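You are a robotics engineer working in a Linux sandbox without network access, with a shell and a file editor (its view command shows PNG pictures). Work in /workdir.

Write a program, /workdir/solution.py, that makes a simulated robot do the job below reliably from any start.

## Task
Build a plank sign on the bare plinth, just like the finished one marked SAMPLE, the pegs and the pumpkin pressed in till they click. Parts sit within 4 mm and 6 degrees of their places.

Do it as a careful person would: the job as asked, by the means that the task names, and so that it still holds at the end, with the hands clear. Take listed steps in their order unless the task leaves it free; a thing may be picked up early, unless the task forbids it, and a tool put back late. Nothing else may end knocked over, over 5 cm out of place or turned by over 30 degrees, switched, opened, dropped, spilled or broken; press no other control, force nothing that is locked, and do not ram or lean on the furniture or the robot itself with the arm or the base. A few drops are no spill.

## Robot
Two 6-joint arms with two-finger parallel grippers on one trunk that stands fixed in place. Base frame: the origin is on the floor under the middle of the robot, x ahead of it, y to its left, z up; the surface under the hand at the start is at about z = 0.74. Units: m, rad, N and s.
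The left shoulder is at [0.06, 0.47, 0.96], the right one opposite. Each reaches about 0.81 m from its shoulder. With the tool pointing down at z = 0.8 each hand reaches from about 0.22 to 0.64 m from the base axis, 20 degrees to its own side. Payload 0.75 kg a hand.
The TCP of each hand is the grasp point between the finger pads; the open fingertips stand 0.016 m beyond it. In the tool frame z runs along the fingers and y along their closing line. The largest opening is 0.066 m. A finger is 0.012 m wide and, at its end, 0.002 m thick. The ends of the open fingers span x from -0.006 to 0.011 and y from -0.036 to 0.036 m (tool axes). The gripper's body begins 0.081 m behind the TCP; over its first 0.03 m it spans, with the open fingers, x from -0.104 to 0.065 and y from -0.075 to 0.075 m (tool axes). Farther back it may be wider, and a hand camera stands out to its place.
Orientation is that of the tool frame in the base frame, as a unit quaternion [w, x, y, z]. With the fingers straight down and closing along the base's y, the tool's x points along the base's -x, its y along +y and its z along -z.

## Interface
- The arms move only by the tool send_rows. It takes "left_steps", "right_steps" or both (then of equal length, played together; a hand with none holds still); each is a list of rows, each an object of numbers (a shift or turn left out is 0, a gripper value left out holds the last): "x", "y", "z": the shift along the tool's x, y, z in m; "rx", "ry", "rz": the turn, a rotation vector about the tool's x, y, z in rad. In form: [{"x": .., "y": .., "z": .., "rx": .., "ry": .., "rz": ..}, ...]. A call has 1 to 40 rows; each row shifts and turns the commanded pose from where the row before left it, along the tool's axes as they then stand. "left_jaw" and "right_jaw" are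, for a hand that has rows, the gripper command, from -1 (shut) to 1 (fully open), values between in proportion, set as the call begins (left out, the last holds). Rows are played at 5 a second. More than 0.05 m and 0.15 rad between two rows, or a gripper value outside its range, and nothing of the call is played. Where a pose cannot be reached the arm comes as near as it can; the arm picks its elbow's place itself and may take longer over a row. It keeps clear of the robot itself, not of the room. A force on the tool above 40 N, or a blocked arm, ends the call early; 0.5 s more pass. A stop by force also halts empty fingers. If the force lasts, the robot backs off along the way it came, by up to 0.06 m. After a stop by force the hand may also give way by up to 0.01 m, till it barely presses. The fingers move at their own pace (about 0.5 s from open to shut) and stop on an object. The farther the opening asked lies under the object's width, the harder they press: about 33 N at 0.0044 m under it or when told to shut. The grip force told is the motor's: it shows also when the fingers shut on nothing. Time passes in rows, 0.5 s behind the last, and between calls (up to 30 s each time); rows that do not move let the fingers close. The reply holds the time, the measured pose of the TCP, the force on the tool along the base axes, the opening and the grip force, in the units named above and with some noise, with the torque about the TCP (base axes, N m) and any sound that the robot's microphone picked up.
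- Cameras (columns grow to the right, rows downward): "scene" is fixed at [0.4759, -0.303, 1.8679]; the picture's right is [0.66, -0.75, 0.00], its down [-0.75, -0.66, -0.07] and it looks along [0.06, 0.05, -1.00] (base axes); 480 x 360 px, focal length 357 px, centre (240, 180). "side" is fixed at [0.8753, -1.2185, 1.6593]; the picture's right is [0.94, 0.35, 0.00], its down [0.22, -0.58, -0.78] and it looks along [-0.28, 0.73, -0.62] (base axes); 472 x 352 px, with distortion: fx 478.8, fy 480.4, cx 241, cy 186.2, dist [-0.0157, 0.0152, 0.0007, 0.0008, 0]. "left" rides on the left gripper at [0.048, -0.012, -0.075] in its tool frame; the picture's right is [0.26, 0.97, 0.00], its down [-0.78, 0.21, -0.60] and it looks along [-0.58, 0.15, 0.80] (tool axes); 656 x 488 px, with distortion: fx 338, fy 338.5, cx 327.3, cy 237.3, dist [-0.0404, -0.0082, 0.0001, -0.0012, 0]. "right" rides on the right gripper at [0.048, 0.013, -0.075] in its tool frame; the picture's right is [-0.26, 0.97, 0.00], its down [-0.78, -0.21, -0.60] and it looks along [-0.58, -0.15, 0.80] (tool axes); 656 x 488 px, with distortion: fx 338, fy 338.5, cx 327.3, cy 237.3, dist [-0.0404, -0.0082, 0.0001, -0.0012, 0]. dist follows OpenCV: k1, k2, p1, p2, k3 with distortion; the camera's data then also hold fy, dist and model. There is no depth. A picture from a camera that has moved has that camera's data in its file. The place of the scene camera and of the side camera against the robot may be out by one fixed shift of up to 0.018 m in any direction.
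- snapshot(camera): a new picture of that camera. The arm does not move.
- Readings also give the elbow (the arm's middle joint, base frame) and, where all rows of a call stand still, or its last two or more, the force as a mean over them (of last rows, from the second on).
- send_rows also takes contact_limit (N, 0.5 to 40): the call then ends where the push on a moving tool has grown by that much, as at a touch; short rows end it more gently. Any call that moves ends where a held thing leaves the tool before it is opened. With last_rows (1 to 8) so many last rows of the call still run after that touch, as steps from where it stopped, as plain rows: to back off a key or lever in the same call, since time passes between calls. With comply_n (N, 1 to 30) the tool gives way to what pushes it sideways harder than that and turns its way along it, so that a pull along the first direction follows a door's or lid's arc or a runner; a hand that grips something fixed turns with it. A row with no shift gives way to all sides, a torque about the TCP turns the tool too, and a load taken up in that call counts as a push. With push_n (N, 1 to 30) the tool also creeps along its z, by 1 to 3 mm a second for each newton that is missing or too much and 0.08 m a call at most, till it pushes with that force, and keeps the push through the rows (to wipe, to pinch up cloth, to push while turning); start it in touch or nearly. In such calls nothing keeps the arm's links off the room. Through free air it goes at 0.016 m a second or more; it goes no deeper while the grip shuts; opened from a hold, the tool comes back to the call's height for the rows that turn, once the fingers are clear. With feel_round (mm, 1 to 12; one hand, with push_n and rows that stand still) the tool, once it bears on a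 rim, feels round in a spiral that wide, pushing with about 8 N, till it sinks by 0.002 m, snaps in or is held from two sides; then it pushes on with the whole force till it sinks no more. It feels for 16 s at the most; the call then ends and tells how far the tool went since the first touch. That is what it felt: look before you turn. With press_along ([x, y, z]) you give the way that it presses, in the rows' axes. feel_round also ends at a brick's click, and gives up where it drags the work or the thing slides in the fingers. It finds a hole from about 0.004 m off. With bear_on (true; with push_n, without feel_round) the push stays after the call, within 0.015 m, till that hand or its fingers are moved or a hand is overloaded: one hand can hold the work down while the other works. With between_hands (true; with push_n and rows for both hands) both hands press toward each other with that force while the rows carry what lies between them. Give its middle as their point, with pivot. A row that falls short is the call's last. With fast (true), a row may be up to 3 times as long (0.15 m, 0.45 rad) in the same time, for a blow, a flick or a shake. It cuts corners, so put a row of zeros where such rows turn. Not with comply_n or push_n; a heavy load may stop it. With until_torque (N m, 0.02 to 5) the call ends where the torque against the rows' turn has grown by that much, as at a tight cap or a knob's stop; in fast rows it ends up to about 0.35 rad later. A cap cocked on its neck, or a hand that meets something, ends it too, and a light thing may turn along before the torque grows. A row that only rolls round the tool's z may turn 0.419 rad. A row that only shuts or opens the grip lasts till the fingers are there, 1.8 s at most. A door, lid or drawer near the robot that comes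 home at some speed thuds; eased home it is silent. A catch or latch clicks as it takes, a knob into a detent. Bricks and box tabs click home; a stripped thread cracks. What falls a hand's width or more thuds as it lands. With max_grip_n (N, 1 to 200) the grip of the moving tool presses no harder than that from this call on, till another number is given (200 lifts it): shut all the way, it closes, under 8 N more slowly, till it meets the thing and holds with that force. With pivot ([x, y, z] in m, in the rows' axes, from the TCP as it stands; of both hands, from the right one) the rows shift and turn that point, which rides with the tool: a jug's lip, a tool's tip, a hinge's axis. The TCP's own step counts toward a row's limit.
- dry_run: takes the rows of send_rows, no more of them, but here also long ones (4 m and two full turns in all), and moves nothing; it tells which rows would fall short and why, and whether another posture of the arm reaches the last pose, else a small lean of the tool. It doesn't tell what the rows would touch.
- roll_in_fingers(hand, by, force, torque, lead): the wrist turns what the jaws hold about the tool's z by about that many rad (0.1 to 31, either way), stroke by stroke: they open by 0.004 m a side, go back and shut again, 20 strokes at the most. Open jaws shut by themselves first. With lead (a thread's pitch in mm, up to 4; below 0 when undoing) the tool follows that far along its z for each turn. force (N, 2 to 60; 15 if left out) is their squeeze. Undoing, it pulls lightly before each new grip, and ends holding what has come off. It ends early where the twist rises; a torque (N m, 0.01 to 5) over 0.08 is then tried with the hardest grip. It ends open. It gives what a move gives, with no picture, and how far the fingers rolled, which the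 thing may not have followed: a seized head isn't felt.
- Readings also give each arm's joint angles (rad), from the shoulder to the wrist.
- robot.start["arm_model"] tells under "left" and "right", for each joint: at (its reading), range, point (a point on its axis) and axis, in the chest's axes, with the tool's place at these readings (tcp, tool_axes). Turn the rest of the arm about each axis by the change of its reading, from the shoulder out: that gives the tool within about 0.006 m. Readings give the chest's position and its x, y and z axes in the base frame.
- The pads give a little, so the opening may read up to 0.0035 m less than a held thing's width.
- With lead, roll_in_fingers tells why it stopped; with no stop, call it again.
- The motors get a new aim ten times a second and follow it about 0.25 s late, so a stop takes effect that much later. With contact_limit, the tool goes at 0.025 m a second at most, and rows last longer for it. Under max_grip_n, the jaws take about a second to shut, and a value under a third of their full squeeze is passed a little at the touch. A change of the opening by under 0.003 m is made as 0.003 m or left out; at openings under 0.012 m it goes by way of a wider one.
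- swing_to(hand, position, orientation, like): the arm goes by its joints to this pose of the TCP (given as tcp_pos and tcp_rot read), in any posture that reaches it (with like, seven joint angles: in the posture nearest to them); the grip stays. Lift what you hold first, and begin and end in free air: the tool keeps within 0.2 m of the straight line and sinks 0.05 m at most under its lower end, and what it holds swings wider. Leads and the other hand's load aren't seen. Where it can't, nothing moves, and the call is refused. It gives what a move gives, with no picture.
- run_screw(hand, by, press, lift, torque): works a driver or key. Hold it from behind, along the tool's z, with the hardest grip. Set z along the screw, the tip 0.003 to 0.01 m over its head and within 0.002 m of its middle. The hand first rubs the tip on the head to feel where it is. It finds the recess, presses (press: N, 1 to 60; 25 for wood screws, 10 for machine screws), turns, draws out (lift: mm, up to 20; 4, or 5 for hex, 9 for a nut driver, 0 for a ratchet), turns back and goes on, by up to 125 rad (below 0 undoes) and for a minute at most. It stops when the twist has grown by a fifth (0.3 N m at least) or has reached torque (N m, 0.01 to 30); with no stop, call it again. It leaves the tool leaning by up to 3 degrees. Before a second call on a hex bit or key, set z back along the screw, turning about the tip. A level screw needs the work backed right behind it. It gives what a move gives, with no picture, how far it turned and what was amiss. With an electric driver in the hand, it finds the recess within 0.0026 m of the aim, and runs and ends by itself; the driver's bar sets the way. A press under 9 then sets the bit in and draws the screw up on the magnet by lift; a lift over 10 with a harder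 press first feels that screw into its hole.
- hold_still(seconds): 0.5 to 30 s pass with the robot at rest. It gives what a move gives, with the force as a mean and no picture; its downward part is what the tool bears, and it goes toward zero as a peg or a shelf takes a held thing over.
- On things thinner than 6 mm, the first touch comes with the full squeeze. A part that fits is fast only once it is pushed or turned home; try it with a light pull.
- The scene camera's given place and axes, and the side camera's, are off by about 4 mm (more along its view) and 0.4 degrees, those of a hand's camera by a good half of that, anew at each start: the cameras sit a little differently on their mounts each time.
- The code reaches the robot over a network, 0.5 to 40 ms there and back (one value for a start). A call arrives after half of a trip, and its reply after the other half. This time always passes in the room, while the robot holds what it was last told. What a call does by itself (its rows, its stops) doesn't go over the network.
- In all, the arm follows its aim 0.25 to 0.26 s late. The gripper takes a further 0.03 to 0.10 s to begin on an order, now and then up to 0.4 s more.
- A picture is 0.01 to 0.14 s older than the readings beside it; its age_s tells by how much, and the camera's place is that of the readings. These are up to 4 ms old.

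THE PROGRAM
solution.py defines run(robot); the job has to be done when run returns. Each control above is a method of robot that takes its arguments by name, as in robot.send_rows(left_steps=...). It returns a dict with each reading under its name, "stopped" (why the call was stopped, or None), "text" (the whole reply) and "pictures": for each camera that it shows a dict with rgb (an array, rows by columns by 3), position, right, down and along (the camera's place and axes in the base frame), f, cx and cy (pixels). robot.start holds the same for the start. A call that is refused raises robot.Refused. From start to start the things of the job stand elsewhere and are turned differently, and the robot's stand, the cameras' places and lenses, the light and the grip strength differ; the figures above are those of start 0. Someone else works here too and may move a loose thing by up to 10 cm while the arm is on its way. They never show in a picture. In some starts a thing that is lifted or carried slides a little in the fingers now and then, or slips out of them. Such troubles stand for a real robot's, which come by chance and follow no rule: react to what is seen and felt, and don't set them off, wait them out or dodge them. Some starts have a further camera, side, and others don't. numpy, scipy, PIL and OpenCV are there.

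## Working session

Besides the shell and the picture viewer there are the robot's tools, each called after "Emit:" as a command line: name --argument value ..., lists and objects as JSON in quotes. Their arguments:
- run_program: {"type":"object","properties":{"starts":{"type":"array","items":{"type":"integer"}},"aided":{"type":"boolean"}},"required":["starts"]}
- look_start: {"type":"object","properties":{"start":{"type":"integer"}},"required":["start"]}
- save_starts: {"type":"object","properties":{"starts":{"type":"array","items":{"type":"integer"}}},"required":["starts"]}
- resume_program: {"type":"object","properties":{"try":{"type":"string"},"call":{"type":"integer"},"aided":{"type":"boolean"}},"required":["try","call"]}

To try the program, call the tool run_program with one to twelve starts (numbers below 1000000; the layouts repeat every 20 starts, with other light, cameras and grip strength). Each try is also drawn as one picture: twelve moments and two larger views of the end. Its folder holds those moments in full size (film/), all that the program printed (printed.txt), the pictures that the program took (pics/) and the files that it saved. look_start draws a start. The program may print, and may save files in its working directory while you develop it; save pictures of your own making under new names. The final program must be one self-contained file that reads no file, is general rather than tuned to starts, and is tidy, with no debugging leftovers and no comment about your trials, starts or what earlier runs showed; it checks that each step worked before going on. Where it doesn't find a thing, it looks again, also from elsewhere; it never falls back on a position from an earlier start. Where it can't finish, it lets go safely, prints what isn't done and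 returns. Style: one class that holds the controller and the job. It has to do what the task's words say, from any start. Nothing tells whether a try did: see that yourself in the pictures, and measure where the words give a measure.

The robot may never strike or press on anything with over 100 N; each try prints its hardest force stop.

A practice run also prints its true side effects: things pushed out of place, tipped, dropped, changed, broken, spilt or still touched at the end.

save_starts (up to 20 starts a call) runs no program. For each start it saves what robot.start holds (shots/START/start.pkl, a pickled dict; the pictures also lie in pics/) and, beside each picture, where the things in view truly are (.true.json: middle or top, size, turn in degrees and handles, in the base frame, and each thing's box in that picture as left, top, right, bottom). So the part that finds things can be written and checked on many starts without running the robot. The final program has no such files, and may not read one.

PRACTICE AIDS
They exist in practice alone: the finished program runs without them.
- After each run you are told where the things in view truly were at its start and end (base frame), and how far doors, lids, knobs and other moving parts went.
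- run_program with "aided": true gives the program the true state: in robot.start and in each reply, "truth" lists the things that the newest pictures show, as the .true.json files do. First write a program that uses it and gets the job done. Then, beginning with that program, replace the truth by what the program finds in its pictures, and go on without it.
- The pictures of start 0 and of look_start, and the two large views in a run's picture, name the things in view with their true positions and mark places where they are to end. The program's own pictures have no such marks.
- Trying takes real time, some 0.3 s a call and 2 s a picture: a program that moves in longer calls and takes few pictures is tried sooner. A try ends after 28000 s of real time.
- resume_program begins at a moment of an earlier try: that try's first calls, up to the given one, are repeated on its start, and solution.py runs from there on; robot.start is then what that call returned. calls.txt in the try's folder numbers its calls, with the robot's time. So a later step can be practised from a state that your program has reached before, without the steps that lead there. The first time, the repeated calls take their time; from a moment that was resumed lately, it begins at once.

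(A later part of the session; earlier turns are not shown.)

```bash
cd /workdir; cat src/h_planning.py
```

```text
    # ------------------------------------------------------------ planning

    def task(self, thing, site=None):
        """The poses in the sign that a part may take, with the plinth where it is or at a site.

        The part begins to go in from `rise` over its goal, and is let go `sink` over it at most.
        """
        site, rise, sink = self.where(self.plinth) if site is None else site, 0.012, 0
        if thing.form is POST:
            places, rise = [SOCKETS[[post is thing for post in self.posts].index(True)]], rise + TENON
        elif thing.form is PLANK:
            level = [plank is thing for plank in self.planks].index(True)
            places, depth = [plank_place(level)], POST_TOP - level * PLANK_HIGH
            rise, sink = depth + 0.016, max(0, depth - 0.05)
        elif thing.form is RAIL:
            places = [shift(0, SOCKET_Y, RAIL_Z) @ turn(np.pi * axis) for axis in (0 * X, X, Y, Z)]
        else:
            holes = [(x, SOCKET_Y, RAIL_Z + RAIL_HALF) for x in (-PEG_X, PEG_X)]
            holes = holes if thing.form is PEG else [(*PUMPKIN_AT, PLINTH_TOP)]
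            places = [shift(hole + thing.form.half_height * Z) @ turn(roll * Z) for hole in holes for roll in degrees(180, 15)[1:]]
            rise -= thing.form.tip + thing.form.half_height
        taken = [(inv(self.where(self.plinth)) @ self.where(other))[:3, 3]
                 for other in self.things if other.seated and other.form is thing.form and other is not thing]
        places = [T for T in places if all(np.linalg.norm(T[:3, 3] - at) > 0.02 for at in taken)]
        return Record(goals=site @ np.array(places), rise=rise, sink=sink, extra=0.0)

    def effort(self, hand, hold, poses, rise, sink=0):
        """How awkward it is to reach tool poses, to back off from them and to rise above them."""
        at, backed, above = (strain(self.solve(hand, T)) for T in (
            shift(0, 0, sink) @ poses, shift(0, 0, sink) @ poses @ hold.back, shift(0, 0, rise) @ poses))
        return at + above / 2 + backed / 4

    def fits_in(self, hand, hold, T, rise, planes, own):
        """Whether the hand has room to take or leave a thing at tool pose T, and to lift it."""
        width, everything = min(OPENING, hold.width + SPARE), np.vstack([planes, own])
        checks = ((T, width, everything), (T @ hold.back, width, everything),
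                  (shift(0, 0, rise / 2) @ T, hold.width, planes), (shift(0, 0, rise) @ T, hold.width, planes))
        return all(self.room(hand, self.solve(hand, U), near, opening, finger_planes=planes) > 0
                   for U, opening, near in checks)

    def lift_of(self, thing):
        return 0.055 if thing.form.pieces else 0.04

    def plan(self, thing, task, holds=None):
        """The best hand and grasp for moving a thing to one of a task's goals, or None."""
        start, planes, lift = self.where(thing), self.obstacles(but=[thing]), self.lift_of(thing)
        options = [(hold.costs + self.effort(hand, hold, start @ hold.ways, lift), hand, hold)
                   for hand, hold in itertools.product(HANDS, holds or thing.form.grasps)]
        best, own = Record(cost=HOPELESS), planes_of([(thing.form, start)])
        for takes, hand, hold in sorted(options, key=lambda option: option[0].min()):
            if takes.min() + np.min(task.extra) > best.cost - 0.1:
                break
            gives = self.giving(hand, hold, task)
            take = next((k for k in np.argsort(takes)[:12] if takes[k] + gives.min() < best.cost - 0.1
                         and self.fits_in(hand, hold, start @ hold.ways[k], lift, planes, own)), None)
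            if take is not None:
                cost, goal = self.choose_goal(hand, thing, hold, task, planes, best.cost - takes[take])
                if goal is not None:
                    best = Record(cost=cost + takes[take], thing=thing, hand=hand, hold=hold, way=hold.ways[take],
                                  task=task, poses=[goal, shift(0, 0, task.rise) @ goal])
        return best if best.cost < HOPELESS else None

    def giving(self, hand, hold, task):
        return task.extra + self.effort(hand, hold, task.goals @ hold.T, task.rise, task.sink)

    def choose_goal(self, hand, thing, hold, task, planes, limit=HOPELESS):
        """The cost and the pose of the easiest goal at which a hand with this grasp has room."""
        costs = self.giving(hand, hold, task)
        for k in np.argsort(costs)[:25]:
            T = shift(0, 0, task.sink) @ task.goals[k]
            if costs[k] < limit and self.fits_in(hand, hold, T @ hold.T, task.rise - task.sink, planes,
                                                 planes_of([(thing.form, T)])):
                return costs[k], task.goals[k]
        return np.inf, None

    @staticmethod
    def clearance(placed, form, rest, states, table=1):
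        """How far a thing that rests at each (x, y, yaw) is, seen from above, from all that is placed."""
        def cell(points):
            return (points[..., :2] - MAP_CORNER) / CELL

        free = np.ones(MAP_SIZE, np.uint8) * table
        for other, T in placed:
            cv2.fillConvexPoly(free, cv2.convexHull(np.int32(cell(move(T, other.cloud)) + 0.5)), 0)
        distance = np.minimum(cv2.distanceTransform(free, cv2.DIST_L2, 5), 100) * np.float32(CELL)
        points = move(rest, form.cloud)[:, :2]
        points = points[np.unique(np.round(points / 0.02), axis=0, return_index=True)[1]]
        corners = move(rest, np.vstack([body.points for body in form.solids]))[:, :2]
        points = np.vstack([points, corners[ConvexHull(corners).vertices]]) @ (1, 1j)
        at = np.exp(1j * states[:, 2:]) * points + states[:, :1] + 1j * states[:, 1:2]
        return sample(distance, cell(np.stack([at.real, at.imag], -1))).min(1)

    def fixed(self):
        return self.placed([self.post_rack, self.plank_rack, self.sample]) + [(PLATFORM, np.eye(4))]

    def loose(self):
        return [thing for thing in self.present() if not thing.seated and thing.parent is None
                and not among(thing, (self.post_rack, self.plank_rack, self.sample, self.plinth))]

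    def ease(self, things, places, sites):
        """What it takes, obstacles apart, to bring each of some like parts to each place at each site."""
        chance = np.full((len(things), len(places), len(sites)), 1e-30)
        starts = np.array([self.where(thing) for thing in things])[:, None]
        for hand, hold in itertools.product(HANDS, things[0].form.grasps):
            takes = (hold.costs + self.effort(hand, hold, starts @ hold.ways, 0.04)).min(1)
            if takes.min() < 4:
                gives = 1.7 * strain(self.solve(hand, sites @ (np.array(places) @ hold.T)[:, None]))
                chance += np.exp(-(takes[:, None, None] + gives) / 0.3)
        return -0.3 * np.log(chance)

    def site_costs(self, states):
        """How ill each (x, y, yaw) of the plinth suits the building."""
        sites = np.array([flat(*state) for state in states])
        posts = self.ease(self.posts, [shift(0, 0, 0.03) @ T for T in SOCKETS], sites)
        planks = self.ease(self.planks, [shift(0, SOCKET_Y, RAIL_Z + 0.012)], sites)
        beside = self.clearance(self.placed(self.planks + self.posts), BOARD, np.eye(4), states)
        posts = np.minimum(posts[0, 0] + posts[1, 1], posts[0, 1] + posts[1, 0])
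        return 0.4 * (posts + planks.sum((0, 1)) / 2 + np.exp((0.085 - beside) / 0.02))

    def plinth_way(self):
        """Poses that lead the plinth over the table to a good site, clear of racks and the sample."""
        T = self.where(self.plinth)
        axes = [now + step * np.arange(np.ceil((low - now) / step), np.floor((high - now) / step) + 1)
                for now, step, low, high in ((T[0, 3], 0.015, 0.23, 0.8), (T[1, 3], 0.015, -0.42, 0.42))]
        axes.append(yaw_of(T) + np.radians(7.5) * np.arange(-16, 17))
        grid = np.stack(np.meshgrid(*axes, indexing="ij"), -1)
        states = grid.reshape(-1, 3)
        first = np.linalg.norm(states - (*T[:2, 3], yaw_of(T)), axis=1).argmin()
        hard = self.clearance(self.fixed(), PLINTH, np.eye(4), states)
        toll = 1 + 6 * np.exp(-hard / 0.012) + np.where(hard < min(0.009, hard[first] - 0.002), 1e3, 0)
        for thing in self.loose():
            toll += 0.6 * (self.clearance(self.placed([thing]), PLINTH, np.eye(4), states) < 0.02)
        index, moves, size = np.arange(len(states)).reshape(grid.shape[:3]), [], grid.shape[:3]
        for step in list(itertools.product((-1, 0, 1), repeat=3))[14:]:
            a, b = (index[tuple(slice(max(0, way * k), n + min(0, way * k)) for k, n in zip(step, size))].ravel()
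                    for way in (1, -1))
            moves.append((a, b, np.linalg.norm(np.multiply(step, (0.015, 0.015, 0.022))) * (toll[a] + toll[b]) / 2))
        a, b, length = map(np.concatenate, zip(*moves))
        cost, before = dijkstra(csr_matrix((length, (a, b)), (len(states),) * 2), False, first, True)
        ends = np.flatnonzero((cost < 5) & (states[:, 0] < 0.52) & (np.abs(states[:, 1]) < 0.25) & (index.ravel() % 2 == 0))
        ends = np.r_[first, ends]
        cost = cost[ends] + self.site_costs(states[ends]) + 0.3 * np.exp(-hard[ends] / 0.012) + 0.25 * (ends != first)
        way = [ends[cost.argmin()]]
        while way[-1] != first:
            way.append(before[way[-1]])
        way = states[way[::-1]]
        way[1:-1] = (way[:-2] + way[1:-1] + way[2:]) / 3
        return [flat(*state) for state in way]

    def plan_drag(self, way):
        """The hand and grasp that take the plinth farthest along its way, or None."""
        options, planes = [], self.obstacles(but=[self.plinth])
        for hand, hold in itertools.product(HANDS, PLINTH.grasps):
            for T, cost in zip(hold.ways, hold.costs):
                efforts = self.effort(hand, hold, np.array(way) @ T, 0.0)
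                count = np.argmin(np.r_[efforts < 4, False])
                if count > 1:
                    options.append((cost + efforts[:count].max() / 2, count, hand, hold, T))

        def worth(option):
            return option[0] + 3 * (1 - option[1] / len(way)) + (option[1] < len(way))

        best = None
        for cost, count, hand, hold, T in sorted(options, key=worth)[:60]:
            if best and worth((cost, count)) >= worth(best):
                break
            if self.fits_in(hand, hold, way[0] @ T, 0.0, planes, planes_of([(PLINTH, way[0])])):
                clear = [self.room(hand, self.solve(hand, U @ T), planes, hold.width + SPARE) > 0.003 for U in way[:count]]
                option = cost, np.argmin(clear + [False]), hand, hold, T
                if option[1] > 1 and (best is None or worth(option) < worth(best)):
                    best = option
        return best and Record(thing=self.plinth, poses=way[1:best[1]], hand=best[2], hold=best[3], way=best[4])

    def parking(self, thing, way, rest=None):
        """The task of laying a part at a free place, off the plinth's way, from where it can go into the sign."""
        rest = rests(thing.form)[0] if rest is None else rest
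        states = np.array(list(itertools.product(np.arange(0.24, 0.66, 0.03), np.arange(-0.66, 0.67, 0.03), degrees(180, 30)[1:])))
        others = self.placed([other for other in self.loose() if other is not thing]) + [(PLINTH, T) for T in way]
        room = self.clearance(self.fixed() + others, thing.form, rest, states, self.table)
        tall = self.clearance([(BOARD, way[-1])] + self.placed([post for post in self.posts if not post.seated]),
                              thing.form, rest, states)
        keep = np.argsort(-np.minimum(room / 0.022, tall / 0.06))[:max(100, np.sum((room > 0.022) & (tall > 0.06)))]
        places = np.array([flat(*state) @ rest for state in states[keep]])
        onward, task = np.full(len(places), 8.0), self.task(thing, way[-1])
        for hand, hold in itertools.product(HANDS, thing.form.grasps):
            final = hold.costs.min() + self.giving(hand, hold, task).min()
            for T in [hold.T, turn(np.pi * Z) @ hold.T][:1 + bool(thing.form.pieces)]:
                if final < 4 and (rest @ T)[2, 2] < -0.6:
                    onward = np.minimum(onward, final + self.effort(hand, hold, places @ T, self.lift_of(thing)))
        extra = onward + 2 * np.exp(-room[keep] / 0.025) + 4 * np.exp(-tall[keep] / 0.05)
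        extra += np.linalg.norm(places[:, :2, 3] - self.where(thing)[:2, 3], axis=1)
        twins = [np.eye(4)] + [turn(np.pi * X)] * (thing.form is RAIL)
        return Record(goals=np.vstack([places @ twin for twin in twins]), rise=0.04, sink=0, extra=np.tile(extra, len(twins)))
```

```bash
cd /workdir; cat src/i_handling.py src/j_job.py
```

```text
    # ------------------------------------------------------------ taking and leaving

    def take_hold(self, plan):
        """Looks at a thing from just before the grasp, then closes in and shuts the fingers."""
        thing, hand, hold = plan.thing, plan.hand, plan.hold
        expected = self.where(thing) @ plan.way
        self.make_way(hand, self.solve(hand, [expected] + [T @ hold.T for T in plan.poses]))
        self.look_from(hand, self.solve(hand, expected @ hold.back))
        if not thing.fits and not self.confirm(thing, hand):
            self.lose(thing)
        T = self.where(thing) @ plan.way
        if np.linalg.norm(untwist(inv(expected) @ T) * (1, 1, 1, 0.05, 0.05, 0.05)) > 0.012:
            raise Trouble(f"the {thing.name} has shifted")
        self.travel(hand, self.solve(hand, T @ hold.back))
        self.jaws(hand, min(OPENING, hold.width + SPARE))
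        for part, within in ((0.45, 0.003), (0, 0.0018)):
            self.settle(hand, between(T, T @ hold.back, part), hold.pinch, within, tries=3)
        self.jaws(hand, 0)
        if not self.grips(hand, hold):
            self.let_go(hand, hold)
            self.doubt(thing, TUMBLE if thing.form.pieces else NUDGE / 3, shift(self.where(thing)[:3, 3]))
            raise Trouble(f"the grasp missed the {thing.name}")

    def grips(self, hand, hold):
        return abs(self.arms[hand].width - hold.width + 0.002) < 0.003 + 0.13 * hold.width

    def pick(self, plan):
        thing, hand, hold, arm = plan.thing, plan.hand, plan.hold, self.arms[plan.hand]
        if thing.form.pieces:
            self.rename(thing, plan.way @ inv(hold.T))
            plan.way = hold.T
        self.take_hold(plan)
        inside = inv(self.tool(hand)) @ self.where(thing)
        pinch = move(inside @ hold.T, hold.pinch)
        inside = shift(0, -pinch[1], 0) @ turn(swing((inside @ hold.T)[:3, 1], Y), pinch) @ inside
        self.put(thing, self.tool(hand) @ inside, SLIP + thing.form.roll, hand, self.tool(hand) @ shift(pinch))
        arm.held, arm.hold, thing.seated = thing, hold, False
        self.steer(hand, [shift(0, 0, self.lift_of(thing)) @ self.tool(hand)], 0.008)

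    def let_go(self, hand, hold):
        """Opens the fingers and backs off."""
        self.jaws(hand, min(OPENING, hold.width + SPARE))
        self.steer(hand, [self.tool(hand) @ hold.back], 0.01)

    def release(self, thing, T, spread, parent=None):
        """Lets go of a thing, which is expected to come to rest at T."""
        hand, arm = thing.parent, self.arms[thing.parent]
        self.put(thing, T, spread, parent)
        arm.held = None
        self.let_go(hand, arm.hold)

    def posture_for(self, thing, T):
        return self.solve(thing.parent, T @ inv(thing.value))

    def guide(self, thing, poses, step=0.004, force=0, point=(0, 0, 0), tremble=8):
        """Moves a held thing through poses, perhaps pushing down with one of its points."""
        push = (-force * Z, move(thing.value, point)) if force else None
        self.steer(thing.parent, [T @ inv(thing.value) for T in poses], step, tremble, push)

    def align(self, thing, T, point=(0, 0, 0), **how):
        return self.settle(thing.parent, T @ inv(thing.value), move(thing.value, point), **how)

    def miss(self, thing, T, point=(0, 0, 0)):
        """How far a point of a thing is from where it would be at pose T."""
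        return move(self.where(thing), point) - move(T, point)

    def hover(self, thing, task):
        """Carries a held thing to over the easiest goal; that goal, or None."""
        hand = thing.parent
        hold = Record(**{**vars(self.arms[hand].hold), "T": inv(thing.value)})
        _, goal = self.choose_goal(hand, thing, hold, task, self.obstacles(but=[thing]))
        if goal is not None:
            self.travel(hand, self.posture_for(thing, shift(0, 0, task.rise) @ goal))
        return goal

    def park(self, thing, way):
        """Moves a part to a better place."""
        task, holds = self.parking(thing, way), None
        if thing.form.pieces:
            self.rename(thing, turn(np.arctan2(*self.where(thing)[2, 1::-1]) * Z))
            holds = rough_grasps(thing.form, self.where(thing))
        plan = self.plan(thing, task, holds)
        if plan is None:
            raise Trouble(f"the {thing.name} can't be moved to a better place")
        self.pick(plan)
        self.lay_down(thing, task)

    def lay_down(self, thing, task=None):
        """Lays a held part on the table, as a task has it or else just as it is held."""
        goal = task and self.hover(thing, task)
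        if goal is None:
            upright = pose(self.where(thing)[:3, :3])
            rest = shift(0, 0, -move(upright, thing.form.cloud)[:, 2].min()) @ upright
            goal = self.hover(thing, self.parking(thing, [self.where(self.plinth)], rest))
        if goal is None:
            raise Trouble(f"there is no place to lay the {thing.name} down")
        self.align(thing, shift(0, 0, 0.008) @ goal, within=0.003, tries=2)
        self.guide(thing, [goal], force=1, tremble=0)
        self.release(thing, goal, TUMBLE if thing.form.pieces else NUDGE / 3)

    def drag(self, way):
        """Pulls the plinth by a socket's wall along as much of its way as one grasp allows."""
        plan = self.plan_drag(way)
        if plan is None:
            raise Trouble("no hand can pull the plinth")
        hand = plan.hand
        self.take_hold(plan)
        inside = inv(self.tool(hand)) @ self.where(self.plinth)
        self.steer(hand, [T @ inv(inside) for T in plan.poses], 0.01, push=(-1.5 * Z, plan.hold.pinch))
        T = self.tool(hand) @ inside
        self.put(self.plinth, flat(*T[:2, 3], yaw_of(T)), (0.006, 0.006, 0.0002, 0.001, 0.001, 0.06))
        self.let_go(hand, plan.hold)
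        if not self.confirm(self.plinth, hand):
            self.lose(self.plinth)

    # ------------------------------------------------------------ setting parts in

    def watch(self, thing, partners, points, goal, within):
        """Measures points of a held part against the things they go into, with the other hand's camera."""
        hand, view, seen = thing.parent, None, [False] * (1 + len(partners))
        self.doubt(thing, SLIP, self.tool(hand))
        start = self.where(thing)
        avoid = [self.posture_for(thing, T) for T in (start, between(start, goal, 0.5), goal)]

        def drift():
            return np.vstack([self.drift(thing, partner, point)[:2] for partner, point in zip(partners, points)])

        for _ in range(3):
            view = self.look(OTHER[hand], [thing] + partners, move(start, np.mean(points, 0)),
                             avoid=avoid, unlike=view, drift=drift()) or view
            seen = [before or view and other.fits for before, other in zip(seen, [thing] + partners)]
            if all(seen) and self.scatter(drift()) < within:
                break
        for other, fitted in zip(partners, seen[1:]):
            if not fitted and not self.confirm(other, OTHER[hand]):
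                self.lose(other)
        if not seen[0]:
            raise Trouble(f"the {thing.name} can't be made out in the hand")

    def glance(self, thing, base):
        """Measures a held part anew, with the other hand's camera as it stands."""
        self.doubt(thing, (SLIP + thing.form.roll) / 5, self.tool(thing.parent))
        self.doubt(base, NUDGE / 20, self.where(base))
        self.study(self.snap(OTHER[thing.parent]))

    def line_up(self, thing, T, within):
        """Brings a long part to a pose, again if it is seen to have slid in the fingers."""
        for _ in range(3):
            self.align(thing, T, within=within, lever=0.08)
            before = self.where(thing)
            self.glance(thing, self.plinth)
            if thing.fits is False:
                break
            if np.linalg.norm(untwist(inv(before) @ self.where(thing)) * (1, 1, 1, 0.02, 0.1, 0.1)) < 0.0015:
                return
        raise Trouble(f"the {thing.name} doesn't keep still in the hand")

    def tap_in(self, thing, base, goal, point, depth, force):
        """Taps a point of a part on its hole till it sinks in, each time nearer to where the hole is seen.

        If that doesn't find the hole, the taps spread round it. Returns the goal where it went in.
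        """
        aim, place = np.zeros(3), inv(self.where(base)) @ goal
        self.align(thing, shift(0, 0, depth + 0.008) @ goal, point, within=0.0015, tries=2)
        for count in range(14):
            top = shift(aim + depth * Z) @ goal
            self.guide(thing, [shift(0, 0, 0.005) @ top, top], 0.002, tremble=0)
            self.guide(thing, [top], 0.002, force, point, tremble=0)
            if 0.0015 < depth - self.miss(thing, goal, point)[2] < 0.004:
                self.guide(thing, [shift(0, 0, -0.002) @ self.where(thing)], 0.002, force, point, tremble=4)
            self.glance(thing, base)
            goal = self.where(base) @ place
            miss = self.miss(thing, goal, point)
            if miss[2] < depth - 0.004:
                return shift(miss * (0.7, 0.7, 0)) @ goal
            spread = 0.0009 * np.sqrt(max(0, count - 1)) * np.array([np.cos(2.4 * count), np.sin(2.4 * count), 0])
            aim = np.clip(aim - 0.4 * (miss - spread) * (1, 1, 0), -0.005, 0.005)
        self.guide(thing, [shift(0, 0, depth + 0.012) @ goal])
        raise Trouble(f"the {thing.name} doesn't find its hole")

    def seat_post(self, post, goal):
        place = inv(self.where(self.plinth)) @ goal
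        self.watch(post, [self.plinth], [-TENON * Z], goal, 0.0006)
        goal = self.tap_in(post, self.plinth, self.where(self.plinth) @ place, -TENON * Z, TENON, 3.5)
        self.guide(post, [goal], 0.004, 2, -TENON * Z, tremble=4)
        self.guide(post, [goal], tremble=0)
        self.release(post, self.where(self.plinth) @ place, (0.0004, 0.0004, 0.002, 0.01, 0.01, 0.02), self.plinth)

    def bridge(self, goal, x):
        """A goal moved to lie centred between two points, one at x in each post's top."""
        ends = [move(self.where(post), (x, 0, POST_TOP)) for post in self.posts]
        along = (ends[1] - ends[0]) * (1, 1, 0)
        aside = (np.mean(ends, 0) - goal[:3, 3]) * (1, 1, 0)
        return shift(aside) @ turn(swing(goal[:3, 0], along * np.sign(along @ goal[:3, 0])), goal[:3, 3]) @ goal

    def seat_plank(self, plank, goal):
        """Dips one end into its groove, then the other, and lowers the plank as far as the hand can go."""
        hand, place = plank.parent, inv(self.where(self.plinth)) @ goal
        depth = PLINTH_TOP + POST_TOP - place[2, 3]
        self.watch(plank, self.posts, [-PLANK_HALF * X, PLANK_HALF * X], shift(0, 0, max(0, depth - 0.12)) @ goal, 0.0012)
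        goal = self.bridge(self.where(self.plinth) @ place, 0)
        planes = self.obstacles(but=[plank], arm=OTHER[hand])

        def dipped(end, inset, height):
            return goal @ shift(-end * inset, 0, depth + height) @ turn(0.07 * end * Y, end * PLANK_HALF * X)

        end = min((-1, 1), key=lambda end: strain(self.posture_for(plank, dipped(end, 0, 0.004))))
        self.line_up(plank, dipped(end, 0.0035, 0.006), 0.0015)
        self.guide(plank, [dipped(end, 0.0035, -0.008), dipped(end, -0.002, -0.008),
                           goal @ shift(0.002 * end, 0, depth - 0.012), goal @ shift(0, 0, depth - 0.025)], 0.003)
        if self.miss(plank, goal)[2] > depth - 0.018:
            self.guide(plank, [shift(0, 0, depth + 0.016) @ goal])
            raise Trouble("the plank missed its grooves")
        lowest, width = depth - 0.025, self.arms[hand].hold.width + SPARE
        for height in np.r_[np.arange(lowest, 0.002, -0.004), 0.001]:
            if self.room(hand, self.posture_for(plank, shift(0, 0, height) @ goal), planes, width) < 0:
                break
            lowest = height
        self.guide(plank, [shift(0, 0, lowest) @ goal], 0.008)
        self.release(plank, goal, (0.001, 0.0005, 0.001, 0.01, 0.005, 0.004), self.plinth)

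    def seat_rail(self, rail, goal):
        place = inv(self.where(self.plinth)) @ goal
        self.watch(rail, self.posts, [move(inv(goal), self.middle(post)) * X for post in self.posts], goal, 0.0009)
        goal = self.bridge(self.where(self.plinth) @ place, -0.004)
        self.line_up(rail, shift(0, 0, 0.006) @ goal, 0.001)
        self.guide(rail, [goal], 0.002, tremble=0)
        self.guide(rail, [goal], 0.002, 1, tremble=0)
        self.release(rail, goal, (0.0015, 0.0015, 0.0005, 0.005, 0.003, 0.015), self.plinth)

    def seat_knob(self, thing, goal):
        """Sets a peg's or the pumpkin's tip into its hole and presses till it clicks."""
        form, base = thing.form, self.rail if thing.form is PEG else self.plinth
        shaft, tip = -form.tip - form.half_height, form.tip * Z
        self.watch(thing, [base], [tip], goal, 0.0007)
        holes = [(x, 0, 0) for x in (-PEG_X, PEG_X)] if base is self.rail else [(*PUMPKIN_AT, 0)]
        hole = min(move(self.where(base), holes), key=lambda at: np.linalg.norm(at - goal[:3, 3]))
        goal = shift((hole - goal[:3, 3]) * (1, 1, 0)) @ goal
        goal = self.tap_in(thing, base, goal, tip, shaft, 2.5)
        self.sounds.clear()
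        for force in (2, 8, 12, 16, 20, 25):
            self.guide(thing, [goal], 0.003, force, tremble=4)
            height = self.miss(thing, goal)[2]
            if "snap" in self.sounds or not -0.012 < height < 0.012:
                break
        if "snap" not in self.sounds and abs(height) > 0.012:
            self.guide(thing, [shift(0, 0, shaft + 0.012) @ goal])
            raise Trouble(f"the {thing.name} doesn't go down its hole")
        self.guide(thing, [shift(0, 0, min(0, height)) @ goal], 0.003, 3, tremble=0)
        self.release(thing, goal, (0.0005, 0.0005, 0.003, 0.02, 0.02, 0.02), self.plinth)
        if "snap" not in self.sounds or "pop" in self.sounds:
            raise Trouble(f"the {thing.name} didn't click")

    # ------------------------------------------------------------ the job

    def attempt(self, step, *things):
        """Tries a step; whether it worked."""
        try:
            step(*things)
        except (Trouble, self.robot.Refused) as trouble:
            self.trouble = trouble
            return False
        return True

    def persist(self, step, *things, tries=4):
        """Tries a step till it works, recovering in between."""
        for _ in range(tries):
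            if self.attempt(step, *things):
                return
            trouble = self.trouble
            for hand in HANDS:
                self.attempt(self.recover, hand)
        raise trouble

    def recover(self, hand):
        """Makes sure of an arm's aim and of what its fingers hold."""
        arm = self.arms[hand]
        if not arm.anchored:
            self.anchor(hand)
        if arm.held and arm.width < 0.003:
            self.lose(arm.held)
        if arm.held and not self.grips(hand, arm.hold):
            self.lay_down(arm.held)
        if not arm.held and self.reading[hand + "_gripper_force"] > 10:
            self.jaws(hand, min(OPENING, arm.width + SPARE))

    def draw_near(self):
        """Clears a way and pulls the plinth to where both hands can work on it."""
        self.empty_hands()
        for _ in range(5):
            self.need(self.plinth, self.post_rack, self.plank_rack, self.rail)
            self.attempt(self.need, self.pumpkin, *self.pegs)
            way = self.plinth_way()
            if len(way) == 1:
                return
            states = np.array([(*T[:2, 3], yaw_of(T)) for T in way])
            for thing in sorted(self.loose(), key=lambda thing: not thing.form.pieces):
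                if self.clearance(self.placed([thing]), PLINTH, np.eye(4), states).min() < 0.015:
                    self.park(thing, way)
            self.drag(way)

    def empty_hands(self, but=None):
        for arm in self.arms.values():
            if arm.held and arm.held is not but:
                self.lay_down(arm.held, self.parking(arm.held, [self.where(self.plinth)]))

    def fetch(self, thing):
        """Takes up a part so that it can go into the sign, by way of a better place if need be."""
        for moves in range(3):
            self.need(self.plinth, thing.parent, thing)
            plan = self.plan(thing, self.task(thing))
            if plan and (plan.cost < 4 + 2 * moves or thing.parent is not None or moves == 2):
                return self.pick(plan)
            if not self.attempt(self.park, thing, [self.where(self.plinth)]):
                if plan and thing.known and thing.parent is None:
                    return self.pick(plan)
                raise self.trouble
        raise Trouble(f"no hand can set the {thing.name} in")

    def mount(self, thing):
        """Fetches a part, sets it into the sign and checks it."""
        thing.tries += 1
        self.empty_hands(but=None if thing.tries % 3 == 0 else thing)
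        if thing.parent not in HANDS:
            self.fetch(thing)
        self.need(self.plinth)
        hand, goal = thing.parent, self.hover(thing, self.task(thing))
        if goal is None:
            self.empty_hands()
            raise Trouble(f"the {thing.name} can't be set in the way it is held")
        seat = {"post": self.seat_post, "plank": self.seat_plank, "rail": self.seat_rail}.get(thing.name, self.seat_knob)
        seat(thing, goal)
        self.study(self.snap(OTHER[hand]))
        if not thing.fits and not self.confirm(thing, OTHER[hand]):
            self.lose(thing)
        if not self.in_place(thing):
            raise Trouble(f"the {thing.name} is not in its place")
        thing.seated = True

    def in_place(self, thing):
        """Whether a part is measured to sit well within what the task allows."""
        T, middle = self.where(thing), move(inv(self.where(thing)), self.middle(thing))
        return any(np.linalg.norm(move(T, middle) - move(goal, middle)) < 0.0035 and
                   np.linalg.norm(untwist(inv(goal) @ T)[3:] * (1, 1, not thing.form.pieces)) < 0.09
                   for goal in self.task(thing).goals)

    def order_posts(self):
        """Gives each post the socket that suits it; the posts, the one that goes farther first."""
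        def cost(posts):
            self.posts = posts
            plans = [self.plan(post, self.task(post)) for post in posts]
            return sum(plan.cost if plan else HOPELESS for plan in plans)

        self.posts = min(self.posts[:], self.posts[::-1], key=cost)
        shoulder = self.arms[self.nearer_hand(self.middle(self.post_rack))].shoulder
        return sorted(self.posts, key=lambda post: -np.linalg.norm((self.task(post).goals[0] - shoulder)[:3, 3]))

    def build(self):
        self.survey()
        self.attempt(lambda: self.persist(self.draw_near, tries=5))
        self.need(self.plinth)
        pumpkin = [self.pumpkin]
        for thing in pumpkin + self.order_posts() + pumpkin + self.planks + [self.rail] + self.pegs + pumpkin:
            if not thing.seated and not self.attempt(lambda: self.persist(self.mount, thing, tries=5)):
                if not thing.form.pieces:
                    raise self.trouble

    def run(self):
        """Does the job, leaves the hands clear and tells what isn't done."""
        self.attempt(self.build)
        trouble = self.trouble
        self.attempt(self.empty_hands)
        for hand in HANDS:
            self.attempt(self.persist, self.rest, hand)
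        undone = [thing.name for thing in self.posts + self.planks + [self.rail] + self.pegs + [self.pumpkin] if not thing.seated]
        print(f"Not set in: {', '.join(undone)} ({trouble})." if undone else "The sign is built.")
```

```bash
cd /workdir; cat src/a_geometry.py src/b_shapes.py
```

```text
"""Builds the plank sign on the bare plinth with two soft arms and their cameras.

A Kalman filter holds the poses of all things and the errors of arms and cameras;
every picture updates it by fitting the things' edges. A small planner picks grasps,
viewpoints and paths from that estimate, and each step is checked before the next.
"""
import itertools
import re
from types import SimpleNamespace as Record

import cv2
import numpy as np
from scipy.optimize import linear_sum_assignment
from scipy.sparse import csr_matrix
from scipy.sparse.csgraph import dijkstra
from scipy.spatial import ConvexHull
from scipy.spatial.transform import Rotation

X, Y, Z = np.eye(3)
HANDS = ("left", "right")
OTHER = {"left": "right", "right": "left"}
TABLE = 0.74
CELL, MAP_CORNER, MAP_SIZE = 0.004, (0, -0.8), (400, 260)
SLACK = np.array([0.0005] * 3 + [0.002] * 3)
NUDGE = np.array([0.01, 0.01, 0, 0, 0, 0.08])
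PLAY = np.array([0.002, 0.002, 0.002, 0.02, 0.02, 0.03])
LEAN = np.array([0.003, 0.001, 0.0005, 0.18, 0.005, 0.005])
SLIP = np.array([0.003, 0.0003, 0.003, 0.005, 0.06, 0.005])
SLIDE = np.array([0.008, 0.0005, 0.008, 0.01, 0.2, 0.01])
ROLL = np.array([0, 0, 0, 0.06, 0, 0.06])
TUMBLE = np.array([0.004, 0.004, 0.005, 0.2, 0.2, 0.2])
GOOD_FIT, HOPELESS = 0.7, 20


class Trouble(Exception):
    """A step didn't work."""


def among(thing, things):
    return any(thing is other for other in things)


# ---------------------------------------------------------------- rigid motions

def unit(v):
    v = np.asarray(v, float)
    return v / np.maximum(np.linalg.norm(v, axis=-1, keepdims=True), 1e-12)


def wrap(angle):
    return (angle + np.pi) % (2 * np.pi) - np.pi


def pose(axes=None, place=(0, 0, 0)):
    T = np.eye(4)
    T[:3, 3] = place
    if axes is not None:
        T[:3, :3] = axes
    return T


def shift(*place):
    return pose(None, np.ravel(place))


def turn(vector, about=(0, 0, 0)):
    R = cv2.Rodrigues(np.asarray(vector, float))[0]
    return pose(R, about - R @ about)


def flat(x, y, yaw, z=TABLE):
    return shift(x, y, z) @ turn(yaw * Z)


def yaw_of(T):
    return np.arctan2(T[1, 0], T[0, 0])


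def inv(T):
    return pose(T[:3, :3].T, -T[:3, :3].T @ T[:3, 3])


def move(T, points):
    return np.asarray(points) @ T[:3, :3].T + T[:3, 3]


def twist(v):
    return shift(v[:3]) @ turn(v[3:])


def untwist(T):
    return np.r_[T[:3, 3], Rotation.from_matrix(T[:3, :3]).as_rotvec()]


def between(A, B, part):
    return A @ twist(untwist(inv(A) @ B) * part)


def swing(a, b):
    """The shortest turn, as a rotation vector, from direction a to direction b."""
    axis = np.cross(a, b)
    return unit(axis) * np.arctan2(np.linalg.norm(axis), a @ b)


def adjoint(T):
    R, (x, y, z) = T[:3, :3], T[:3, 3]
    A = np.zeros((6, 6))
    A[:3, :3] = A[3:, 3:] = R
    A[:3, 3:] = np.array([[0, -z, y], [z, 0, -x], [-y, x, 0]]) @ R
    return A


# ---------------------------------------------------------------- arm kinematics

UPPER_ARM, CRANK, FOREARM, WRIST = np.hypot(0.3, 0.06), np.arctan2(0.06, 0.3), 0.3, 0.1997
FLANGE = turn(np.pi / 2 * Y) @ shift(0, 0, WRIST)
LOWEST = np.array([-2.6, -1.5, 0.42, -2.9, 0.22, -2.95])
HIGHEST = np.array([2.6, 1.24, 2.7, 2.9, 2.0, 2.95])
STIFFNESS = np.array([180, 170, 290, 70, 110, 25])


def links(q):
    """The frames behind each joint, and the tool's, from the shoulder."""
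    waist = turn(q[0] * Z)
    upper = waist @ turn((q[1] + CRANK) * Y)
    fore = upper @ shift(0, 0, UPPER_ARM) @ turn((q[2] - CRANK - np.pi / 2) * Y)
    roll = fore @ shift(FOREARM, 0, 0) @ turn(q[3] * X)
    pitch = roll @ turn(q[4] * Y)
    spin = pitch @ turn(q[5] * X)
    return np.array([waist, upper, fore, roll, pitch, spin, spin @ FLANGE])


def screws(frames):
    """The twist about the origin that each joint makes, one column a joint."""
    axes = frames[np.arange(6), :3, [2, 1, 1, 0, 1, 0]]
    return np.vstack([np.cross(frames[:6, :3, 3], axes).T, axes.T])


def angles(T):
    """Joint angles, elbow up, for tool poses from the shoulder; the arm straight if too far."""
    x, y, z = np.moveaxis(T[..., :3, 3] - T[..., :3, 2] * WRIST, -1, 0)
    cosine = (x * x + y * y + z * z - UPPER_ARM ** 2 - FOREARM ** 2) / (2 * UPPER_ARM * FOREARM)
    bend, waist = np.arccos(np.clip(cosine, -1, 1)), np.arctan2(y, x)
    lean = np.arctan2(np.hypot(x, y), z) - np.arctan2(FOREARM * np.sin(bend), UPPER_ARM + FOREARM * np.cos(bend))
    c, s, up, out = np.cos(waist), np.sin(waist), np.cos(lean + bend), np.sin(lean + bend)
    fore = np.stack([c * out, s * out, up, -s, c, 0 * c, -c * up, -s * up, out], -1)
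    M = fore.reshape(fore.shape[:-1] + (3, 3)) @ T[..., :3, :3]
    return np.stack([waist, lean - CRANK, bend + CRANK, np.arctan2(M[..., 1, 2], -M[..., 2, 2]),
                     np.arccos(np.clip(M[..., 0, 2], -1, 1)), np.arctan2(M[..., 0, 1], -M[..., 0, 0])], -1)


def strain(q):
    """How awkward postures are: infinite beyond the joints' limits, small well within them."""
    room = np.minimum(q - LOWEST, HIGHEST - q)
    return np.where((room > 0).all(-1), np.exp(-np.maximum(room, 0) / 0.17) @ (1, 1, 2, 1, 1, 1), np.inf)


def friction(q):
    """How far from each joint its aim has to lie to bear the arm, and within what band of that it sticks."""
    load = 23 * np.sin(q[1] + CRANK) + 13 * np.sin(q[1] + q[2]) + 2
    return np.array([[0, 1.5 - load, -5, 0, 0, 0], [2.5, 4.5 + 0.58 * abs(load), 8, 2, 2, 0]]) / 1000


def pointing(place, heading, tilt=0.0, roll=0.0):
    """A tool pose with the fingers down, then tilted toward the heading, then rolled."""
    return shift(place) @ turn(heading * Z) @ turn((np.pi - tilt) * Y) @ turn(roll * Z)


def spaced(path, pace):
    """The postures after the first, filled in so that each is one row from the one before."""
    found = []
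    for a, b in zip(path, path[1:]):
        count = 1
        while True:
            steps = [a + (b - a) * k / count for k in range(count + 1)]
            tools = np.array([links(q)[6] for q in steps])
            shifts = np.linalg.norm(np.diff(tools[:, :3, 3], axis=0), axis=1)
            turns = np.linalg.norm(np.diff(tools[:, :3, :3], axis=0), axis=(1, 2)) / np.sqrt(2)
            excess = max(shifts.max() / 0.04, turns.max() / 0.12, np.abs(b - a).max() / count / 0.15) / pace
            if excess <= 1:
                break
            count = max(count + 1, int(count * excess))
        found += steps[1:]
    return found


# ---------------------------------------------------------------- shapes

FACES = 14


def solid(points, colour=None):
    """A convex body: its corners and its planes, padded to a fixed count."""
    points = np.asarray(points, float)
    planes = np.unique(np.round(ConvexHull(points).equations, 6) + 0.0, axis=0)
    planes = np.vstack([planes, np.tile([0, 0, 0, -9.0], (FACES - len(planes), 1))])
    return Record(points=points, planes=planes, colour=colour)


def box(xs, ys, zs, colour=None):
    return solid(list(itertools.product(xs, ys, zs)), colour)


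def block(half_x, half_y, low, high, colour=None, x=0, y=0):
    return box((x - half_x, x + half_x), (y - half_y, y + half_y), (low, high), colour)


def drum(radius, low, high, colour):
    return solid([(x, y, z) for x, y in circle(radius * 0.92, 0, 0, 8) for z in (low, high)], colour)


def oblong(half_x, half_y, x=0, y=0):
    return [(x + i * half_x, y + j * half_y) for i, j in ((-1, -1), (1, -1), (1, 1), (-1, 1))]


def circle(radius, x, y, sides=10):
    radius /= np.cos(np.pi / sides)
    steps = np.arange(sides) * 2 * np.pi / sides
    return list(zip(x + radius * np.cos(steps), y + radius * np.sin(steps)))


def rim(outline, z, facing=Z):
    """Edges, as (start, end, normal, normal), round an opening in a level face."""
    return [((*a, z), (*b, z), facing, facing) for a, b in zip(outline, outline[1:] + outline[:1])]


def prism(outline, low, high):
    pairs = list(zip(outline, outline[1:] + outline[:1]))
    sides = [unit([b[1] - a[1], a[0] - b[0], 0]) for a, b in pairs]
    edges = []
    for i, (a, b) in enumerate(pairs):
        edges += [((*a, high), (*b, high), Z, sides[i]), ((*a, low), (*b, low), -Z, sides[i]),
                  ((*a, low), (*a, high), sides[i - 1], sides[i])]
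    return edges


def skin(body, spacing):
    """Points all over a body's surface."""
    found = [body.points]
    for a, b, c in body.points[ConvexHull(body.points).simplices]:
        n = int(max(np.linalg.norm([b - a, c - a, c - b], axis=1)) / spacing * 2) + 1
        i, j = np.triu_indices(n + 1)
        found.append(a + np.outer(i, b - a) / n + np.outer(j - i, c - a) / n)
    found = np.vstack(found)
    first = np.unique(np.round(found / spacing), axis=0, return_index=True)[1]
    return found[np.union1d(first, np.arange(len(body.points)))]


def shape(solids, edges=(), pieces=(), spacing=0.012):
    """What a thing looks like: its sharp edges, or the round pieces it is made of."""
    beads = []
    for number, (a, b, first, second) in enumerate(np.array(edges, float)):
        count = int(np.linalg.norm(b - a) / 0.0015) + 1
        beads += [(*(a + (b - a) * (k + 0.5) / count), *(b - a) / count, *first, *second, number)
                  for k in range(count)]
    return Record(solids=solids, beads=np.array(beads), pieces=pieces, roll=0 * ROLL,
                  planes=np.array([body.planes for body in solids]),
                  cloud=np.vstack([skin(body, spacing) for body in solids]))


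def knob(radius, half_height, shaft, stem, colour):
    """A pumpkin head on a pointed shaft, about the head's middle."""
    tip = -half_height - shaft
    arc, around = np.linspace(-np.pi / 2, np.pi / 2, 11), np.arange(28) * np.pi / 14
    head = zip(radius * (0.52 + 0.48 * np.cos(arc)), half_height * np.sin(arc))
    pin = zip([0.0011, 0.00265, 0.00265], [tip, tip + 0.007, 0])
    pieces = [np.array([(r * np.cos(a), r * np.sin(a), z) for r, z in line for a in around]) for line in (head, pin)]
    solids = [drum(radius, -half_height, half_height, colour), drum(0.00265, tip, -half_height, "tan"),
              drum(0.002, half_height, half_height + stem, "shade")]
    made = shape(solids, pieces=pieces)
    made.radius, made.tip, made.half_height, made.roll = radius, tip, half_height, ROLL
    return made


PLINTH_TOP, SOCKET_X, SOCKET_Y, SOCKET_HALF = 0.026, 0.1, 0.022, 0.0095
POST_TOP, POST_HALF, TENON, TENON_HALF = 0.181, 0.013, 0.022, 0.009
PLANK_HALF, PLANK_HIGH, PLANKS = 0.095, 0.036, 5
RAIL_HALF, PEG_X, PUMPKIN_AT = 0.008, 0.104, (0.085, -0.026)
RAIL_Z = PLINTH_TOP + POST_TOP + RAIL_HALF
MOUTH = [(0.013, -0.0072), (0.004, -0.0072), (0.004, 0.0072), (0.013, 0.0072)]

PLINTH = shape([block(0.135, 0.05, 0, PLINTH_TOP, "dark")]
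               + [block(0.006, 0.006, 0.024, 0.025, "shade", x, SOCKET_Y) for x in (-SOCKET_X, SOCKET_X)],
               prism(oblong(0.135, 0.05), 0, PLINTH_TOP) + rim(circle(0.0032, *PUMPKIN_AT), PLINTH_TOP)
               + [edge for x in (-SOCKET_X, SOCKET_X)
                  for edge in rim(oblong(SOCKET_HALF, SOCKET_HALF, x, SOCKET_Y), PLINTH_TOP)])
PLAIN_POST = shape([block(POST_HALF, POST_HALF, 0, POST_TOP, "dark"), block(TENON_HALF, TENON_HALF, -TENON, 0, "tan")],
                   prism(oblong(POST_HALF, POST_HALF), 0, POST_TOP))
POST = shape(PLAIN_POST.solids,
             prism(oblong(POST_HALF, POST_HALF), 0, POST_TOP)
             + prism(oblong(TENON_HALF, TENON_HALF), -TENON, -0.001)[1::3]
             + prism(oblong(TENON_HALF, TENON_HALF), -TENON, -0.001)[2::3]
             + rim(MOUTH, POST_TOP)[:3] + rim(circle(0.0032, -0.004, 0), POST_TOP)
             + [((POST_HALF, y, 0), (POST_HALF, y, POST_TOP - 0.007), X, X) for y in (-0.0046, 0.0046)])
PLANK = shape([block(PLANK_HALF, 0.004, 0, PLANK_HIGH)],
              prism(oblong(PLANK_HALF, 0.004), 0, PLANK_HIGH))
RAIL = shape([block(0.125, 0.016, -RAIL_HALF, RAIL_HALF, "dark")],
             prism(oblong(0.125, 0.016), -RAIL_HALF, RAIL_HALF)
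             + [edge for x in (-PEG_X, PEG_X) for up in (-1, 1)
                for edge in rim(circle(0.00375, x, 0), up * RAIL_HALF, up * Z)])
PEG = knob(0.0157, 0.0112, 0.034, 0.007, "cream")
PUMPKIN = knob(0.023, 0.0168, 0.0175, 0.011, "orange")
PLANK_RACK = shape([block(0.105, 0.12, 0, 0.013, "tan")], prism(oblong(0.105, 0.12), 0, 0.013))
PLANK_SLOTS = [shift(0, 0.052 * (k - 2), 0.006) for k in range(PLANKS)]
POST_RACK = shape([block(0.1, 0.08, 0, 0.036, "tan")],
                  prism(oblong(0.1, 0.08), 0, 0.036)
                  + [edge for x in (-0.07, 0, 0.07) for edge in rim(circle(0.0035, x, -0.05), 0.036)])
SOCKETS = [shift(-SOCKET_X, SOCKET_Y, PLINTH_TOP), shift(SOCKET_X, SOCKET_Y, PLINTH_TOP) @ turn(np.pi * Z)]
POST_SLOTS = [shift(x, 0.05, 0.036) for x in (-0.045, 0.045)]
SAMPLE = shape([block(0.135, 0.05, 0, PLINTH_TOP, "dark"),
                block(0.125, 0.016, RAIL_Z - RAIL_HALF, RAIL_Z + RAIL_HALF, "dark", y=SOCKET_Y),
                block(0.088, 0.004, PLINTH_TOP, RAIL_Z, y=SOCKET_Y),
                block(0.019, 0.019, PLINTH_TOP, 0.065, "orange", *PUMPKIN_AT)]
               + [block(POST_HALF, POST_HALF, PLINTH_TOP, RAIL_Z, "dark", x, SOCKET_Y)
                  for x in (-SOCKET_X, SOCKET_X)]
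               + [block(0.013, 0.013, RAIL_Z + RAIL_HALF, 0.248, "cream", x, SOCKET_Y) for x in (-PEG_X, PEG_X)],
               prism(oblong(0.135, 0.05), 0, PLINTH_TOP)
               + prism(oblong(0.125, 0.016, y=SOCKET_Y), RAIL_Z - RAIL_HALF, RAIL_Z + RAIL_HALF)
               + [edge for x in (-SOCKET_X, SOCKET_X) for edge in
                  prism(oblong(POST_HALF, POST_HALF, x, SOCKET_Y), PLINTH_TOP, RAIL_Z - RAIL_HALF)[2::3]])


def plank_place(level):
    return shift(0, SOCKET_Y, PLINTH_TOP + level * PLANK_HIGH)


def rests(form):
    """The ways a thing can lie on the table, the usual one first."""
    if form.pieces:
        return [shift(0, 0, form.radius * 0.93) @ turn(-1.47 * Y), shift(0, 0, form.radius * 0.93) @ turn(-Y),
                shift(0, 0, -form.tip)]
    ways = [0 * X]
    if form is POST:
        ways += [untwist(turn(np.pi / 2 * Y) @ turn(k * np.pi / 2 * Z))[3:] for k in range(4)]
    elif form is PLANK or form is RAIL:
        ways += [np.pi / 2 * X]
    return [shift(0, 0, -move(turn(way), form.cloud)[:, 2].min()) @ turn(way) for way in ways]


OPENING, SPARE = 0.066, 0.014
FINGER = shape([solid([(x, y, 0.016) for x in (-0.003, 0.0105) for y in (0, 0.0025)]
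                      + [(x, y, -0.045) for x in (-0.031, 0.023) for y in (0, 0.029)]),
                box((-0.031, 0.023), (0, 0.035), (-0.08, -0.045))], spacing=0.005)
PALM = shape([box((-0.037, 0.027), (-0.075, 0.075), (-0.098, -0.076)),
              box((0.03, 0.066), (-0.026, 0.026), (-0.1, -0.073)),
              box((-0.115, -0.037), (-0.027, 0.027), (-0.14, -0.095)),
              box((-0.037, 0.035), (-0.036, 0.036), (-0.225, -0.098))], spacing=0.01)
LOWER_LINK = shape([box((-FOREARM - 0.03, 0.025), (-0.036, 0.036), (-0.036, 0.036))])
UPPER_LINK = shape([box((-0.07, 0.03), (-0.045, 0.045), (-0.12, UPPER_ARM + 0.03))])
PLATFORM = shape([box((-0.4, 0.19), (-0.9, 0.9), (0.7, 0.84))], spacing=1)
ROOM = shape([box((-0.4, 1.5), (-1.2, 1.2), (0.5, TABLE))] + PLATFORM.solids, spacing=1)
BOARD = shape([block(SOCKET_X + POST_HALF, POST_HALF, 0, RAIL_Z, y=SOCKET_Y)], spacing=0.02)
MIRROR = np.diag([1.0, -1, 1, 1])


def planes_of(placed):
    """The planes, in the base frame, of shapes given with their poses."""
    return np.vstack([form.planes @ inv(T) for form, T in placed])


def heights(points, planes):
    """How far each point lies over each plane of each body."""
    rows = np.float32(planes.reshape(-1, 4))
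    return (np.float32(points) @ rows[:, :3].T + rows[:, 3]).reshape(len(points), -1, FACES)


def gap(form, T, planes):
    """How near a shape comes to any of the bodies, up to 0.1 m."""
    points = move(T, form.cloud)
    middle = (points.min(0) + points.max(0)) / 2
    near = heights(middle[None], planes)[0].max(1) < np.linalg.norm(np.ptp(points, axis=0)) / 2 + 0.06
    return min(0.1, heights(points, planes[near]).max(2).min()) if near.any() else 0.1


def grasp(point, closing, approach, tilt, depth, width, cost):
    """A tool pose that pinches a point, depth behind the fingertips, tilted about the closing line.

    Its ways are the tool poses, each with a cost, from which shutting the fingers leads to it.
    """
    axes = turn(tilt * closing)[:3, :3] @ np.c_[np.cross(closing, approach), closing, approach]
    pinch = np.array([0.0035, 0, 0.016 - depth])
    T = pose(axes, point) @ shift(-pinch)
    return Record(T=T, pinch=pinch, width=width, ways=T[None], costs=np.array([cost]))


def degrees(limit, step):
    return np.radians(np.arange(-limit, limit + 1, step))


def grasps(form):
    """The ways to take hold of a thing, in its own frame."""
    both, found = (1, -1), []
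    if form.pieces:
        for tilt, depth in itertools.product(degrees(140, 10), (0.01, 0.007, 0.004)):
            found.append(grasp(0 * Z, Y, -Z, tilt, depth * form.radius / PEG.radius, 2 * form.radius,
                               0.9 * abs(tilt) + 0.15 * (tilt < 0) + 1.2 - 120 * depth))
    elif form is POST:
        for closing, tilt, height in itertools.product((Y, -Y, X, -X), degrees(90, 15), (0.166, 0.125, 0.085)):
            found.append(grasp(height * Z, closing, -Z, tilt, 0.016, 2 * POST_HALF, 0.3 * abs(closing[0]) + 4 * height))
    elif form is PLANK:
        for side, tilt, x in itertools.product(both, degrees(30, 10), (0, -0.015, 0.015, -0.03, 0.03)):
            found.append(grasp((x, 0, 0.026), side * Y, -Z, tilt, 0.01, 0.008, 1.5 * abs(tilt) + 20 * abs(x)))
    elif form is RAIL:
        for side, up, tilt, x in itertools.product(both, both, degrees(45, 15), (0, -0.03, 0.03, -0.08, 0.08)):
            for closing, approach, width in ((Y, Z, 0.032), (Z, Y, 0.016)):
                found.append(grasp((x, 0, 0), side * closing, up * approach, tilt, 0.0035 - 0.004 * abs(tilt), width,
                                   0.7 * abs(tilt) + 500 * x * x))
    elif form is PLINTH:
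        for end, side, tilt in itertools.product(both, both, degrees(40, 10)):
            for closing, wall in ((end * X, 0.135 - SOCKET_X - SOCKET_HALF), (Y, 0.05 - SOCKET_Y - SOCKET_HALF)):
                point = np.array([end * SOCKET_X, SOCKET_Y, PLINTH_TOP - 0.002]) + closing * (SOCKET_HALF + wall / 2)
                found.append(grasp(point, side * closing, -Z, tilt, 0.005 - 0.005 * abs(tilt), wall, abs(tilt)))
    skews = degrees(0 if form is POST else 32, 4)
    leans = np.clip(skews, -0.2, 0.2) * (form is PLANK)
    for hold in found:
        points = move(inv(hold.T), form.cloud)
        hold.back = shift(0, 0, min(-0.04, points[np.abs(points[:, 0]) < 0.025, 2].min() - 0.022))
        if form.pieces:
            hold.ways = np.array([turn(roll * Z) @ hold.T for roll in degrees(180, 10)[1:]])
        else:
            hold.ways = np.array([turn(lean * hold.T[:3, 0]) @ hold.T @ turn((skew - lean) * X, hold.pinch)
                                  for skew, lean in zip(skews, leans)])
            hold.costs = hold.costs + 4 * np.abs(skews)
    return found


def rough_grasps(form, T):
    """Ways to take a peg or the pumpkin at T from above, good enough to lay it down elsewhere."""
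    found, tilts = [], np.radians([-30, -15, 0, 15, 30, 40, 46, 50, 54])
    for heading, tilt, depth in itertools.product(degrees(180, 10)[1:], tilts, (0.009, 0.005, 0.001)):
        axes = pointing(0 * Z, heading, tilt)[:3, :3]
        _, closing, approach = axes.T @ T[:3, :3]
        if abs(closing[2]) < 0.83:
            found.append(grasp(0 * Z, closing, approach, 0, depth * form.radius / PEG.radius, 2 * form.radius,
                               3 * closing[2] ** 2 + abs(tilt) / 2 + 1.2 - 120 * depth))
            found[-1].back = shift(axes[2] * (0.022 + 1.3 * form.radius))
    return found


for graspable in (PEG, PUMPKIN, POST, PLANK, RAIL, PLINTH):
    graspable.grasps = grasps(graspable)
```

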